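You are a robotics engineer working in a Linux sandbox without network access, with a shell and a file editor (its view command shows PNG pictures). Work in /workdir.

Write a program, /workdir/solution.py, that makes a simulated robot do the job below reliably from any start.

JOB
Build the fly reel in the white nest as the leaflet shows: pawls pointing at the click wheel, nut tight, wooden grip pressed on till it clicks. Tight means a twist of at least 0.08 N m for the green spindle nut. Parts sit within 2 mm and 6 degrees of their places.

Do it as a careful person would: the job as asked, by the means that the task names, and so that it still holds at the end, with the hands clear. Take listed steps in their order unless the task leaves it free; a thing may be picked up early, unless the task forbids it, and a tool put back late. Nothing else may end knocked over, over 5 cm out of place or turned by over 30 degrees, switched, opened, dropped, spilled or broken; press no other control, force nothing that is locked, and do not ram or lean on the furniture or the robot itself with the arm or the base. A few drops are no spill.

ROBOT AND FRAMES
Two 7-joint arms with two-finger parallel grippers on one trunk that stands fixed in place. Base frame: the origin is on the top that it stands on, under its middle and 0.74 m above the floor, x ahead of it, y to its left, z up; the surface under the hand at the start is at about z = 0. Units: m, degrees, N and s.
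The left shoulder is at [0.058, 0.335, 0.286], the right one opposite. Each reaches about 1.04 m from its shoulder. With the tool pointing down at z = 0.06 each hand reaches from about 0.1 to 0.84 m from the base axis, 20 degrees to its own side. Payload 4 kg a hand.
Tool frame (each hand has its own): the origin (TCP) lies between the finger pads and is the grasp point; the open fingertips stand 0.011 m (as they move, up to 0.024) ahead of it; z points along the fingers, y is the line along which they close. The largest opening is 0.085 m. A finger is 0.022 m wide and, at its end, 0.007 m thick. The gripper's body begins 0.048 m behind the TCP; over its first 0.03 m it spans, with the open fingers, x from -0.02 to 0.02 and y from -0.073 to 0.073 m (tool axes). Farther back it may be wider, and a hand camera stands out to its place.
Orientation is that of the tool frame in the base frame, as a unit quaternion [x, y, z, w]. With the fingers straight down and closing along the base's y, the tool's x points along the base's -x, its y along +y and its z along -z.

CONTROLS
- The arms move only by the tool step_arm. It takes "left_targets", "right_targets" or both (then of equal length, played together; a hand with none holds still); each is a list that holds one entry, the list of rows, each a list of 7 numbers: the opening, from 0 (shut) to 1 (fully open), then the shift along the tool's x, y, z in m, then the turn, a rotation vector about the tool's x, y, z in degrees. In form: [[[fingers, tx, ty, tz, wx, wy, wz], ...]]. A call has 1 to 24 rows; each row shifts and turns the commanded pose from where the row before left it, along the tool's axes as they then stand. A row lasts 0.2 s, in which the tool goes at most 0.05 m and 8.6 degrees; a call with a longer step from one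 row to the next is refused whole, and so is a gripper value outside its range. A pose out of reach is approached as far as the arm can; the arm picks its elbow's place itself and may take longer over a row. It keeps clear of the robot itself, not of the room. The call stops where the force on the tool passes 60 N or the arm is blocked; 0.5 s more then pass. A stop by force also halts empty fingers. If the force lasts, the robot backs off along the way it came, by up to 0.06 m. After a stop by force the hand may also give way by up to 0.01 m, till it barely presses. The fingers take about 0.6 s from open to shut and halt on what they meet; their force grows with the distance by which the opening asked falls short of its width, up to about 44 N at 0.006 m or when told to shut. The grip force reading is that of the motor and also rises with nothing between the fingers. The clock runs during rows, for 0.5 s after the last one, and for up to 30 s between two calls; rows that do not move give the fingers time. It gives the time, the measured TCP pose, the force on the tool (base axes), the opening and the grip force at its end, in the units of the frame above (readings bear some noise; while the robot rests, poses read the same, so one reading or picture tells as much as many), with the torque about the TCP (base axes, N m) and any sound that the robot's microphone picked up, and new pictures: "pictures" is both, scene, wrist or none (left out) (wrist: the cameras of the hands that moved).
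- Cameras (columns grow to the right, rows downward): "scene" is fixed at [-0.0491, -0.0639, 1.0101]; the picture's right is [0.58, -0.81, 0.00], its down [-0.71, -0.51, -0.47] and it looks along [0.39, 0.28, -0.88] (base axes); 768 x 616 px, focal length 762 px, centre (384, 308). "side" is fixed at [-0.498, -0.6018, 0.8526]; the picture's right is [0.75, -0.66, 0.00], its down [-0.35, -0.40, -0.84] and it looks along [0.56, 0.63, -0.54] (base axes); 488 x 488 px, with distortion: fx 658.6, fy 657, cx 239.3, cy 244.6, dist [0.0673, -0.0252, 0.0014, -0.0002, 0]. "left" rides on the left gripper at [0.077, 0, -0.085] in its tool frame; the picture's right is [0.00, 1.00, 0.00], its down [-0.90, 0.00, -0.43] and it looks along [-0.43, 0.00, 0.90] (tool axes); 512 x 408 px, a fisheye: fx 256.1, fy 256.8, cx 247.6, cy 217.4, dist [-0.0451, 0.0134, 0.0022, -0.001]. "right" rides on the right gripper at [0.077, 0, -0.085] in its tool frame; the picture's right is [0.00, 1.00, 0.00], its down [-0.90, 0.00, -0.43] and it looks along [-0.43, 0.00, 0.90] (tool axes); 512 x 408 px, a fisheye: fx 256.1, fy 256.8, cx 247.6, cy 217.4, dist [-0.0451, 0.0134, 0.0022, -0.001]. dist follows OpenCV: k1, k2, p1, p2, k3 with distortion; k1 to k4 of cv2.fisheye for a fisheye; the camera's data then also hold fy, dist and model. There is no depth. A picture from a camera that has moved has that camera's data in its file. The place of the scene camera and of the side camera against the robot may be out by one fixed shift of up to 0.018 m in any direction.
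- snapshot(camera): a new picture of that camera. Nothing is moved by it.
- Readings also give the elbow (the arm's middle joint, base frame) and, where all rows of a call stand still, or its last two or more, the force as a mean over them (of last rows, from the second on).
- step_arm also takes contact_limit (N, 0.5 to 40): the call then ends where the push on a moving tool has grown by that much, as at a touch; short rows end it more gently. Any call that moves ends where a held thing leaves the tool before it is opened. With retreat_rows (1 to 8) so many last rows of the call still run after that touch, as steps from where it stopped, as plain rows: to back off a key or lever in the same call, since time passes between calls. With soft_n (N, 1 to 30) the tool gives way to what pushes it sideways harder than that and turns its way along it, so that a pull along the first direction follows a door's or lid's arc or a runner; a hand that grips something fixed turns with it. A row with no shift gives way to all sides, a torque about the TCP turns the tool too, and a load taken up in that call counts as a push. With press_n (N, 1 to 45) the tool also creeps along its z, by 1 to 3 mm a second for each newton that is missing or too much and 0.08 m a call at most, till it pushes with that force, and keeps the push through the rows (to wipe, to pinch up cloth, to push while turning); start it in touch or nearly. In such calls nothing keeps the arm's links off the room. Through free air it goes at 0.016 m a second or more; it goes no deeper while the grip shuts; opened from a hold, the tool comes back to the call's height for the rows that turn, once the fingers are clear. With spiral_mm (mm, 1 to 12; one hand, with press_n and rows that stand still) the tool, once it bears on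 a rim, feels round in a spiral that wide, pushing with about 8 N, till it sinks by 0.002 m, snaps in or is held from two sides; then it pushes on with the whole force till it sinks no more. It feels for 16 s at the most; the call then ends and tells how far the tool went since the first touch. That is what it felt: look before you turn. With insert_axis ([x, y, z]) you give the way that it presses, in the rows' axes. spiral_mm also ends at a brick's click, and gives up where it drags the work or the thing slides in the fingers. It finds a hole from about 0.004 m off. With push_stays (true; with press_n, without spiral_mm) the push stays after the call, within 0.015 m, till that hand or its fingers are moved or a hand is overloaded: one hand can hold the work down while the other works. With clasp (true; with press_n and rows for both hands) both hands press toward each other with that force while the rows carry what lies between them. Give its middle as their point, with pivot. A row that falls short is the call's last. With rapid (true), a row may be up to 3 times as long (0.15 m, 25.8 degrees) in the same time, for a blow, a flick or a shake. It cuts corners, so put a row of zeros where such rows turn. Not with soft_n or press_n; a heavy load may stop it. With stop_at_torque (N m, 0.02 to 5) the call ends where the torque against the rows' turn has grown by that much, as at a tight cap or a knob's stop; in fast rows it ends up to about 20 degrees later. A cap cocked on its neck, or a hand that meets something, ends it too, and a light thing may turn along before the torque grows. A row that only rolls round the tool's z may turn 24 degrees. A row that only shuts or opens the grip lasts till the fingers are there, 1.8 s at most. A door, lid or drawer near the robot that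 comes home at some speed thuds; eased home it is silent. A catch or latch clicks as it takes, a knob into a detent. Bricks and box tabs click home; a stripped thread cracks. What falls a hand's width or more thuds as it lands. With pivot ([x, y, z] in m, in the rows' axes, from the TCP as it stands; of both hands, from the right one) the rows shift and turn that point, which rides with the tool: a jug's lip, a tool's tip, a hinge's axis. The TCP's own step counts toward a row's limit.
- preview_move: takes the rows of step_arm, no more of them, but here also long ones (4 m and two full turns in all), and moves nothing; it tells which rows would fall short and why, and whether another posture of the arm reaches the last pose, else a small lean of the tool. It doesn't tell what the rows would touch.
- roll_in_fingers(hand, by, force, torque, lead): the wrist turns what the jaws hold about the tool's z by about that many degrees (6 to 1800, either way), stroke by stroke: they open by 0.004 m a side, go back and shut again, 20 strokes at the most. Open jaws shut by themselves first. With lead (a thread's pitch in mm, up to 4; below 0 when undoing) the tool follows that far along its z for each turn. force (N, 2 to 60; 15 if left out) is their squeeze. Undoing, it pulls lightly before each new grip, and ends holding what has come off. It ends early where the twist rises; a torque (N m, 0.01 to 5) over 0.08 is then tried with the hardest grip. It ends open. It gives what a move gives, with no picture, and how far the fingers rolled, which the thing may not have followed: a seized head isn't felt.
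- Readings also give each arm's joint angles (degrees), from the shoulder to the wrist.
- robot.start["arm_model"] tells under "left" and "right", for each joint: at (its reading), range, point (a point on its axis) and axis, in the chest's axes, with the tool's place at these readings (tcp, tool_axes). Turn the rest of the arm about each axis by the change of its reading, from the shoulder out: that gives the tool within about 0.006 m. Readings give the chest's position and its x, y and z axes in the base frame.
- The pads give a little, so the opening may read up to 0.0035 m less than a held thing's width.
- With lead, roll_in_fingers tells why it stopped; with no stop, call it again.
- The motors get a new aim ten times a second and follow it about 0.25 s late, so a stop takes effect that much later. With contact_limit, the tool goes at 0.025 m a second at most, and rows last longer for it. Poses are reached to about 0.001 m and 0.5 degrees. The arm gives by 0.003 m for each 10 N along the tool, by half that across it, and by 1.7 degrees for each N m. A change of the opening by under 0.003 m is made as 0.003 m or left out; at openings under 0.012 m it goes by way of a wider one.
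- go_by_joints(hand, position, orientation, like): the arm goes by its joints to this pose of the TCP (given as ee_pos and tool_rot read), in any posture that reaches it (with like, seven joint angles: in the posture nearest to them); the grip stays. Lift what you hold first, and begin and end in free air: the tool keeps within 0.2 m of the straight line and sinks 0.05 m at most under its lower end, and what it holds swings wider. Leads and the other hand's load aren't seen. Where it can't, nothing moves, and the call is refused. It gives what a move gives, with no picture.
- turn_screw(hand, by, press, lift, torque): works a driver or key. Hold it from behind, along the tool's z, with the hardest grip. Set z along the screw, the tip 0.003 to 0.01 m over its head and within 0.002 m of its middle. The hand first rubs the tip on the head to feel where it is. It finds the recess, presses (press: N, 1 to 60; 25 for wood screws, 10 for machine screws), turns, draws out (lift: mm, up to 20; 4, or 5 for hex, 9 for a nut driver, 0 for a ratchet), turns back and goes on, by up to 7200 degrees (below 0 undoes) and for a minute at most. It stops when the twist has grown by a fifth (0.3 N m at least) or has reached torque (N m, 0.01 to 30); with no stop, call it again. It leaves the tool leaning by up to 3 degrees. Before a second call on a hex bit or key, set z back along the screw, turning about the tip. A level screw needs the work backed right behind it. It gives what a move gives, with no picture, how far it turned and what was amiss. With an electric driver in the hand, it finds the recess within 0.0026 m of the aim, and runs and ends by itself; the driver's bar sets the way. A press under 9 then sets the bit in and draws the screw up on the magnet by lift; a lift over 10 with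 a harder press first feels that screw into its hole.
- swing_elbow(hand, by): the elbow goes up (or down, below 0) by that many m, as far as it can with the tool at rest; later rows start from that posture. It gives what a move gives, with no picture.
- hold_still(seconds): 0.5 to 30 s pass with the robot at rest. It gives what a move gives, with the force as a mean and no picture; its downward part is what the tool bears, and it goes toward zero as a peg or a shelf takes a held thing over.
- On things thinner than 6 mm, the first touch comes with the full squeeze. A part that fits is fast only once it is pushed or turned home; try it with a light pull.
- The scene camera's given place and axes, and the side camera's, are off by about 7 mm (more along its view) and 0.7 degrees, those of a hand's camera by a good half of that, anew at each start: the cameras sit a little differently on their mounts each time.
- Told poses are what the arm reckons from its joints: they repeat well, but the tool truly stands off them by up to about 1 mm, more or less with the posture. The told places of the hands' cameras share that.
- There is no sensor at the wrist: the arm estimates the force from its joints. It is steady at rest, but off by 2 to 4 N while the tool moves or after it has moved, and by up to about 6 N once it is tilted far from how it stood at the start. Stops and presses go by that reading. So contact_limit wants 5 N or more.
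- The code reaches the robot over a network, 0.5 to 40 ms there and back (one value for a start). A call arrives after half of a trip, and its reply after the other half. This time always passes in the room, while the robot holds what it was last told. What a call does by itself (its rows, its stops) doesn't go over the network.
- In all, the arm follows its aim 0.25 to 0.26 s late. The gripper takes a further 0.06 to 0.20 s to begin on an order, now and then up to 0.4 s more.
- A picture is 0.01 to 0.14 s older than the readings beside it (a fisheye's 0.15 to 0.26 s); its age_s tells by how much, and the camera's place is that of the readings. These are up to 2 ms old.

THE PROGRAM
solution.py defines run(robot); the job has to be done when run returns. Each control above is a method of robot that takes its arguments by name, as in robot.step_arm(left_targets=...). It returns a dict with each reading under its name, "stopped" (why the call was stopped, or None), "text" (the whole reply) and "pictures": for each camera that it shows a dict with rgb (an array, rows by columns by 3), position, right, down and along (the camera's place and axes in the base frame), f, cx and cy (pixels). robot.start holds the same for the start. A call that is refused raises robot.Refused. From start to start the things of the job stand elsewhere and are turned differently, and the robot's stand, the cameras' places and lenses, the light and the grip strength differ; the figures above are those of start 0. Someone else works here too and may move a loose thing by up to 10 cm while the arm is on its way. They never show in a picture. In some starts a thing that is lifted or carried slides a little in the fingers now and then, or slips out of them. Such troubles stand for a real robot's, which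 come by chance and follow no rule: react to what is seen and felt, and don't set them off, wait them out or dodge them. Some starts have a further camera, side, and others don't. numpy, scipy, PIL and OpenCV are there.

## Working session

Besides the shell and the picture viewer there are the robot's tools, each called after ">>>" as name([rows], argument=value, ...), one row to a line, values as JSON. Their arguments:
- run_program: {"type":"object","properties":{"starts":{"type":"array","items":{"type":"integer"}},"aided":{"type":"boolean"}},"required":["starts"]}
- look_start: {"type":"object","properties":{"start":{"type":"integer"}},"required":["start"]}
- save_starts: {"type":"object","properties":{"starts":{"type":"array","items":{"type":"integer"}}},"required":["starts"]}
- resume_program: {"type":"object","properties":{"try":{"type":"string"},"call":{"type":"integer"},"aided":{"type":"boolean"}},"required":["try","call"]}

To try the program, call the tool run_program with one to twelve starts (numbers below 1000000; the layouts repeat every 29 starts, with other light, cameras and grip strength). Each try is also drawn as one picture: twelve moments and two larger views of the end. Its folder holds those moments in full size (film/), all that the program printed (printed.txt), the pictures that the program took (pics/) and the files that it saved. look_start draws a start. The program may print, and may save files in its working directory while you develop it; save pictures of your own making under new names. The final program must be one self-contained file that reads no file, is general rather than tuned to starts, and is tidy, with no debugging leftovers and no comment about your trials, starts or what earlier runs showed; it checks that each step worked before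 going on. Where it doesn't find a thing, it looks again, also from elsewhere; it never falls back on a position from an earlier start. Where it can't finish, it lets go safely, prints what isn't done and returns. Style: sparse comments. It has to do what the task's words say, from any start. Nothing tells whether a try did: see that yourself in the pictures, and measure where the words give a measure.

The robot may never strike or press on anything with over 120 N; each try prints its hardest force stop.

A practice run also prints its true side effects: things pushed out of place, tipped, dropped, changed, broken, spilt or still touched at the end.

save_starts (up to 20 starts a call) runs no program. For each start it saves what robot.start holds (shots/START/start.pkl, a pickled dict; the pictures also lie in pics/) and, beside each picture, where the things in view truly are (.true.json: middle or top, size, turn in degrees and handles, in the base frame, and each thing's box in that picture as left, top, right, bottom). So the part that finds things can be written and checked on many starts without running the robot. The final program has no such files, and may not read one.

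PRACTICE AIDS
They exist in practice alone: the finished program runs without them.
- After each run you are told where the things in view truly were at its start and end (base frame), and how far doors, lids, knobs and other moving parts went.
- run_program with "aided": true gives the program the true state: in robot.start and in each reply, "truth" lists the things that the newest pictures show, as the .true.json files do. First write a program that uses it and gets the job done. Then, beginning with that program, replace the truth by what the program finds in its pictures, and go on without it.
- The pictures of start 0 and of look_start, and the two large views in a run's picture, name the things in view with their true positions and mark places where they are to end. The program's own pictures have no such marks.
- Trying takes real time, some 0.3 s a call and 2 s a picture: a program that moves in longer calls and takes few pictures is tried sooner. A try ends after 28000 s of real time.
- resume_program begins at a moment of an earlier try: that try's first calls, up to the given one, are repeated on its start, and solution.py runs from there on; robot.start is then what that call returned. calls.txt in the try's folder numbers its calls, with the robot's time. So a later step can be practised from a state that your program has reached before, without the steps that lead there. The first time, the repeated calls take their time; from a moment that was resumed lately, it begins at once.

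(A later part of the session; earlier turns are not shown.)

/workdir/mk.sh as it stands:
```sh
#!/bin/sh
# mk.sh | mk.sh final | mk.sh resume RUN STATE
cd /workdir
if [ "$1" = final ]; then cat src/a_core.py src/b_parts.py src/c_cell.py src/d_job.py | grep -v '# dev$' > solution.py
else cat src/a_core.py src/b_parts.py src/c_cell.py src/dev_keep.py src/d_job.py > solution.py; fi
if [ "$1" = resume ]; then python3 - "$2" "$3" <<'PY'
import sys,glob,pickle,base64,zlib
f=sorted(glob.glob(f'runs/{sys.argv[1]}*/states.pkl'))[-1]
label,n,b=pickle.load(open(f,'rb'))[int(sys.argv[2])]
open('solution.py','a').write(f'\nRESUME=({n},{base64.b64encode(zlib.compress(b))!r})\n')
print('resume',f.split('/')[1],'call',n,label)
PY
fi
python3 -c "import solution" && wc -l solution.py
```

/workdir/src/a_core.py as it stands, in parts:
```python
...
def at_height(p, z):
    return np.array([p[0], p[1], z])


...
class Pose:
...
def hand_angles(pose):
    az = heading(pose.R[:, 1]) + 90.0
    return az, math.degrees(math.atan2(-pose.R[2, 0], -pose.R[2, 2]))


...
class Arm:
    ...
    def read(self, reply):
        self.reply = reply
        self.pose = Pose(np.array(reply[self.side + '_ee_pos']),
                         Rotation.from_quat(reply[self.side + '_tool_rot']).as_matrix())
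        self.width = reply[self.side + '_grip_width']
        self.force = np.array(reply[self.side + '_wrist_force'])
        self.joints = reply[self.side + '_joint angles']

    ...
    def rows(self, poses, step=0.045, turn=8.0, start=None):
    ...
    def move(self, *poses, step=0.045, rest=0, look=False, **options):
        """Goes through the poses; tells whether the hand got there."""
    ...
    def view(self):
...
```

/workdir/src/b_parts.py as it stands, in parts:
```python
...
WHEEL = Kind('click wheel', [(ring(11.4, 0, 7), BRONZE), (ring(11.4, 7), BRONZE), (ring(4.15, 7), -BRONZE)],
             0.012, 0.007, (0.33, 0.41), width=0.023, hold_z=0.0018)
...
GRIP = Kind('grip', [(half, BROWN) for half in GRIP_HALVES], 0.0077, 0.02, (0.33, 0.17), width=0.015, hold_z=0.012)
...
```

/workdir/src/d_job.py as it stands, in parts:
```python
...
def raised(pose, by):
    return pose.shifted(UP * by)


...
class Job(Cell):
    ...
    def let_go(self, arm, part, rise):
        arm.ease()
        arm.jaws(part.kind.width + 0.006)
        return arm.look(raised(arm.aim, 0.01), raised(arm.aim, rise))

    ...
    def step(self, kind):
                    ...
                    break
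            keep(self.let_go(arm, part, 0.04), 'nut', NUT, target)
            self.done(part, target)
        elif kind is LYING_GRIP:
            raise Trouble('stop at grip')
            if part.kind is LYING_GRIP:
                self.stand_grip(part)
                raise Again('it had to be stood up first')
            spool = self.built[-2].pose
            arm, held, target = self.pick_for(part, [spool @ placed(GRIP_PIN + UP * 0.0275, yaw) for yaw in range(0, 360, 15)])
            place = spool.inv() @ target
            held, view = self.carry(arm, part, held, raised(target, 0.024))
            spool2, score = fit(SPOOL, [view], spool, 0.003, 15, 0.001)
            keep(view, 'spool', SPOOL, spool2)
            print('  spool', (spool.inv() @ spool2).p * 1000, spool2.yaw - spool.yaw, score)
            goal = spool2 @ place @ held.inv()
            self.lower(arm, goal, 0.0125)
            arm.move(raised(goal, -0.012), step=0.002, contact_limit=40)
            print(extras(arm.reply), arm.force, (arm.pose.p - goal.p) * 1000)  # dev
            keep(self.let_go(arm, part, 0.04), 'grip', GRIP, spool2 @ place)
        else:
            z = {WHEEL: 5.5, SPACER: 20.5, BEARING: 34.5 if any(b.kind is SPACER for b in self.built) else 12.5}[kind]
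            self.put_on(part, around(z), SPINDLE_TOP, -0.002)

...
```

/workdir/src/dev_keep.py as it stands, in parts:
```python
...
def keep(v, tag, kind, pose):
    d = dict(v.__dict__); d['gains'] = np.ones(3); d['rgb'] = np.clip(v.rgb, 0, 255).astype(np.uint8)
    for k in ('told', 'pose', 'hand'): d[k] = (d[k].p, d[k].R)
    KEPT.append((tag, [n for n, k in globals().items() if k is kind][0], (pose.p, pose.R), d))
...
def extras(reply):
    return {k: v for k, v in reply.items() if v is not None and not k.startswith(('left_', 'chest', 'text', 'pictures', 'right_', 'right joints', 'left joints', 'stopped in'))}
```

View /workdir/v/a.png

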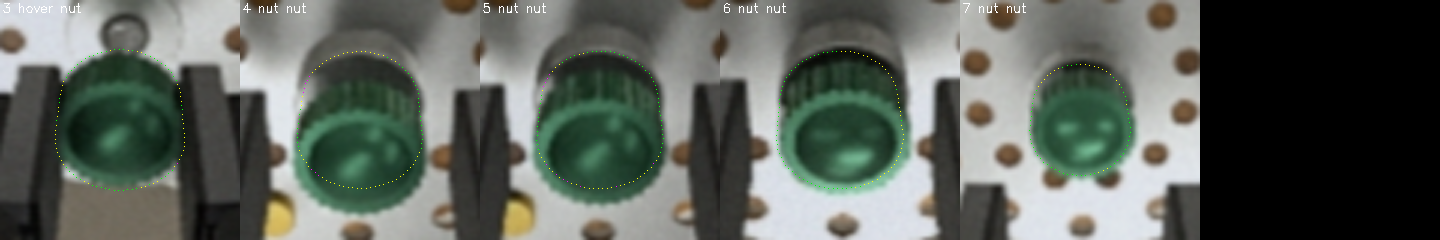

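>>> resume_program(try="025_start31", call=213, aided=true)

```text
start 31: the program ran to its end; ended at 688 s after 13 calls; force stops 0; side effects: none; picture: runs/026_start31/film.png
truly, at the start (base frame, m): fly reel frame middle [0.31, 0.289, 0.031], turned 3.0 degrees; bronze click wheel middle [0.219, 0.065, 0.004], turned -128.0 degrees; red pawl middle [0.168, -0.001, 0.004], turned -35.0 degrees; pawl spring middle [0.219, 0.196, 0.004], turned -3.0 degrees; small spool bearing middle [0.269, -0.06, 0.004], turned 60.0 degrees; red pawl middle [0.19, -0.083, 0.004], turned -58.0 degrees; pawl spring middle [0.087, 0.042, 0.004], turned -175.0 degrees; small spool bearing middle [0.201, 0.142, 0.004], turned 52.0 degrees; brass bearing spacer middle [0.45, 0.272, 0.007], turned -21.0 degrees; fly reel spool middle [0.424, -0.068, 0.02], turned 67.0 degrees; green spindle nut middle [0.139, 0.084, 0.007], turned -92.0 degrees; wooden grip middle [0.266, 0.038, 0.007], turned -30.0 degrees; fly reel leaflet middle [0.627, 0.055, 0.133], turned -95.0 degrees; knurled rotor nut middle [0.362, -0.266, 0.007], turned -95.0 degrees; rusty bearing middle [0.292, -0.26, 0.006], turned -95.0 degrees; care kit case middle [0.358, 0.598, 0.012], turned -95.0 degrees
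truly, at the end (base frame, m): fly reel frame middle [0.363, 0.081, 0.037], turned -97.0 degrees; fly reel spool middle [0.355, 0.082, 0.041], turned -97.0 degrees; green spindle nut middle [0.355, 0.082, 0.066], turned -112.0 degrees; wooden grip middle [0.266, 0.038, 0.007], turned -30.0 degrees; fly reel leaflet middle [0.627, 0.055, 0.133], turned -95.0 degrees; gear brush middle [0.19, 0.791, 0.045], turned -95.0 degrees; green cleaner flask middle [0.196, 0.847, 0.04], turned -95.0 degrees; orange wax stick middle [0.262, 0.805, 0.028], turned -95.0 degrees; yellow grease jar middle [0.185, 0.733, 0.021], turned -95.0 degrees; pink swab carton middle [0.178, 0.658, 0.031], turned -95.0 degrees; rusty bearing middle [0.292, -0.26, 0.006], turned -95.0 degrees; knurled rotor nut middle [0.362, -0.266, 0.007], turned -95.0 degrees; white oiler middle [0.171, 0.59, 0.04], turned -95.0 degrees; blue bearing middle [0.219, -0.288, 0.006], turned -95.0 degrees; winged drag nut middle [0.407, -0.321, 0.01], turned -95.0 degrees; bearing retainer middle [0.336, -0.324, 0.005], turned -95.0 degrees
[354.1  81.3  86.6] 0.0321
[{'name': 'green spindle nut', 'centre': [0.355, 0.08, 0.066], 'size': [0.022, 0.022, 0.015], 'yaw': -105.0, 'tilt': 0, 'foot_top_z': [0.059, 0.073]}, {'name': 'wooden grip', 'centre': [0.266, 0.038, 0.007], 'size': [0.015, 0.015, 0.025], 'yaw': -30.0, 'tilt': 86, 'foot_top_z': [-0.001, 0.016]}]
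0.12 {'stopped': 'the twist at the wrist rose to the torque asked for', 'time_s': 617.5, 'fingers rolled': 2.0, 'strokes': 2} [354.4  81.7  86.6] [([0.363, 0.08, 0.037], -95.0), ([0.355, 0.081, 0.066], -109.0)]
0.16 {'stopped': 'the twist at the wrist rose to the torque asked for', 'time_s': 628.7, 'fingers rolled': 2.0, 'strokes': 2} [354.   82.2  86.6] [([0.363, 0.081, 0.037], -95.0), ([0.355, 0.081, 0.066], -109.0)]
0.2 {'stopped': 'the twist at the wrist rose to the torque asked for', 'time_s': 639.9, 'fingers rolled': 2.0, 'strokes': 2} [353.5  82.9  86.7] [([0.363, 0.081, 0.037], -95.0), ([0.355, 0.082, 0.066], -110.0)]
0.3 {'stopped': 'the twist at the wrist rose to the torque asked for', 'time_s': 654.6, 'fingers rolled': 42.0, 'strokes': 2} [353.8  82.3  87. ] [([0.362, 0.08, 0.037], -94.0), ([0.354, 0.081, 0.066], -109.0)]
0.45 {'time_s': 672.1, 'fingers rolled': 120.0, 'strokes': 3} [353.1  82.8  86.9] [([0.363, 0.081, 0.037], -97.0), ([0.355, 0.082, 0.066], -112.0)]
0.7 {'time_s': 688.4, 'fingers rolled': 120.0, 'strokes': 3} [354.4  81.7  87.2] [([0.363, 0.081, 0.037], -97.0), ([0.355, 0.082, 0.066], -112.0)]
```

```bash
cd /workdir && sed -i "/raise Trouble('stop at grip')/d" src/d_job.py && python3 - <<'EOF'
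p='/workdir/src/d_job.py'; s=open(p).read()
a=s.index("            arm.move(raised(goal, -0.012), step=0.002, contact_limit=40)"); b=s.index("        else:\n            z = {WHEEL")
s=s[:a]+'''            a = p0 = arm.aim
            for k in range(2, 36, 2):
                b = raised(p0, -0.001 * k)
                arm.read(self.robot.step_arm(right_targets=[arm.rows([b], start=a) + [[0.0] * 7] * 2])); a = b
                print(k, (arm.pose.p - goal.p) * 1000, np.round(hand_angles(arm.pose), 1), arm.force, extras(arm.reply))
                if arm.force[2] > 42: break
            arm.aim = a
            keep(arm.view(), 'grip', GRIP, spool2 @ place)
            keep(self.let_go(arm, part, 0.04), 'grip', GRIP, spool2 @ place)
'''+s[b:]
s=s.replace("""            spool = self.built[-2].pose
""","""            spool = self.built[-2].pose
            spool = Pose(at_height(spool.p, 0.021), spool.R)
""")
open(p,'w').write(s)
EOF
./mk.sh resume 025 1
```

```text
resume 025_start31 call 217 grip
1160 solution.py
```

>>> resume_program(try="025_start31", call=217)

```text
start 31: the program ran to its end; ended at 679 s after 44 calls; force stops 0; side effects: none; picture: runs/027_start31/film.png
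truly, at the start (base frame, m): fly reel frame middle [0.31, 0.289, 0.031], turned 3.0 degrees; bronze click wheel middle [0.219, 0.065, 0.004], turned -128.0 degrees; red pawl middle [0.168, -0.001, 0.004], turned -35.0 degrees; pawl spring middle [0.219, 0.196, 0.004], turned -3.0 degrees; small spool bearing middle [0.269, -0.06, 0.004], turned 60.0 degrees; red pawl middle [0.19, -0.083, 0.004], turned -58.0 degrees; pawl spring middle [0.087, 0.042, 0.004], turned -175.0 degrees; small spool bearing middle [0.201, 0.142, 0.004], turned 52.0 degrees; brass bearing spacer middle [0.45, 0.272, 0.007], turned -21.0 degrees; fly reel spool middle [0.424, -0.068, 0.02], turned 67.0 degrees; green spindle nut middle [0.139, 0.084, 0.007], turned -92.0 degrees; wooden grip middle [0.266, 0.038, 0.007], turned -30.0 degrees; fly reel leaflet middle [0.627, 0.055, 0.133], turned -95.0 degrees; knurled rotor nut middle [0.362, -0.266, 0.007], turned -95.0 degrees; rusty bearing middle [0.292, -0.26, 0.006], turned -95.0 degrees; care kit case middle [0.358, 0.598, 0.012], turned -95.0 degrees
truly, at the end (base frame, m): fly reel frame middle [0.362, 0.08, 0.037], turned -95.0 degrees; fly reel spool middle [0.354, 0.08, 0.041], turned -93.0 degrees; green spindle nut middle [0.354, 0.08, 0.066], turned -106.0 degrees; wooden grip middle [0.353, 0.042, 0.061], turned -47.0 degrees; gear brush middle [0.19, 0.791, 0.045], turned -95.0 degrees; green cleaner flask middle [0.196, 0.847, 0.04], turned -95.0 degrees; orange wax stick middle [0.262, 0.805, 0.028], turned -95.0 degrees; yellow grease jar middle [0.185, 0.733, 0.021], turned -95.0 degrees; pink swab carton middle [0.178, 0.658, 0.031], turned -95.0 degrees; white oiler middle [0.171, 0.59, 0.04], turned -95.0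 degrees; surf reel spool middle [0.323, -0.564, 0.025], turned -95.0 degrees; bearing tube middle [0.166, 0.537, 0.029], turned -95.0 degrees; scrap tray middle [0.199, -0.555, 0.011], turned -95.0 degrees; care kit case middle [0.358, 0.598, 0.012], turned -95.0 degrees
ate 0 grip call 217
plan grip right [-30. -55.] [-30.  31.] 3.7
  seen grip [ 0.52 -0.4 ] -0.2 0.44
  seen grip [-0.    0.38] 1.7 0.33
  down [-0.44 -0.97 -0.09] None [-1.1 -1.2  0.7]
  closed 0.0157 0.28 [-0.97 -0.17 -0.69] 0.7
  carried 0.0157 0.5 [ 0.69  0.11 -0.  ] -0.0 None
  set down [-0.03  0.08 -0.53] True
  seen grip [ 0.98 -0.29] 0.0 0.56
AGAIN grip it had to be stood up first
== state 1 grip call 228
plan grip right [-30.  -0.] [-50.  -0.] 0.0
  seen grip [ 0.   -0.09] 0.0 0.43
  seen grip [-0.19  0.  ] 0.0 0.4
  down [ 0.32 -0.5   0.3 ] None [-1.1  1.4  0.2]
  closed 0.0151 0.27 [-0.69  0.37 -0.36] 0.0
  carried 0.0151 0.43 [ 0.17 -0.11  0.  ] -0.0 None
  spool [0.75 0.25 0.25] 0.8502083582902742 0.6048707301568083
  lag [-0.04 -0.56 -0.01]
  lowered [-0.24 -0.56  0.99] False [0.4 1.4 0.8] None
2 [-0.04 -0.26  0.69] [-49.3   0.1] [0.  0.8 3.9] {'time_s': 646.8}
4 [ 0.16 -0.46 -0.61] [-49.3   0.1] [-0.7 -0.8  6.3] {'time_s': 647.9, 'heard': 'snap'}
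6 [ 0.26 -0.56 -0.71] [-49.3   0.1] [-1.5 -1.7 10.1] {'time_s': 649.1}
8 [ 0.36 -0.46 -0.81] [-49.3   0.1] [-1.3 -3.5 14.1] {'time_s': 650.2}
10 [ 0.46 -0.36 -0.91] [-49.3   0.1] [-1.9 -4.7 18.2] {'time_s': 651.3}
12 [ 0.86 -0.26 -0.91] [-49.3  -0. ] [-2.6 -5.6 21.9] {'time_s': 652.5}
14 [ 0.76 -0.36 -2.21] [-49.3   0. ] [-2.1 -4.8 23.9] {'time_s': 653.6}
16 [ 0.66  0.04 -3.71] [-49.3   0. ] [-2.5 -4.6 23.8] {'time_s': 654.7}
18 [ 0.86  0.14 -5.61] [-49.3   0.1] [-3.1 -3.6 23.6] {'time_s': 655.9}
20 [ 0.86  0.44 -8.31] [-49.3   0.1] [-3.1 -3.8 23.9] {'time_s': 657.0}
22 [ 0.76  0.64 -9.81] [-49.3   0.1] [-2.9 -4.3 24. ] {'time_s': 658.1}
24 [  0.96   0.74 -13.51] [-49.3   0.1] [-2.4 -3.1 20.1] {'time_s': 659.3}
26 [  0.76   1.04 -14.41] [-49.3   0.1] [-2.7 -4.5 22.6] {'time_s': 660.4}
28 [  0.86   1.04 -14.51] [-49.3   0.1] [-3.1 -5.3 25.5] {'time_s': 661.6}
30 [  0.96   1.04 -14.61] [-49.2   0.2] [-3.9 -6.4 29.6] {'time_s': 662.7}
32 [  0.96   1.14 -14.71] [-49.2   0.2] [-3.6 -6.3 32.9] {'time_s': 663.8}
34 [  1.06   1.14 -14.81] [-49.2   0.3] [-4.3 -7.4 36.7] {'time_s': 665.0}
   SHORT [0.35 0.04 0.05] (-49.38710004421844, -0.0180458527264645) [0.35 0.04 0.07] (-49.184667586841385, 0.26857746447473074) None [48.4, 38.5, -4.8, 100.4, 4.5, 40.1, -104.8] []
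   SHORT [0.35 0.04 0.11] (-49.184667586841385, 0.26857746447473074) [0.35 0.04 0.09] (-49.54263431745824, 0.08800554407796299) None [48.7, 36.5, -4.5, 98.9, 3.9, 44.2, -104.6] []
   stand by right True [-41.5, 32.6, 55.0, 64.7, -26.5, 94.6, -25.3]
```

```bash
cd /workdir && python3 - <<'EOF'
import cv2
im=cv2.imread('/workdir/runs/027_start31/film.png'); print(im.shape)
import glob
fs=sorted(glob.glob('/workdir/runs/027_start31/film/*')); print(fs[-3:])
a=cv2.imread(fs[-1]); print(a.shape)
cv2.imwrite('/workdir/v/a.png',im[600:,:640])
EOF
```

```text
(1000, 1280, 3)
['/workdir/runs/027_start31/film/09_676s.png', '/workdir/runs/027_start31/film/10_679s.png', '/workdir/runs/027_start31/film/11_679s.png']
(400, 640, 3)
```

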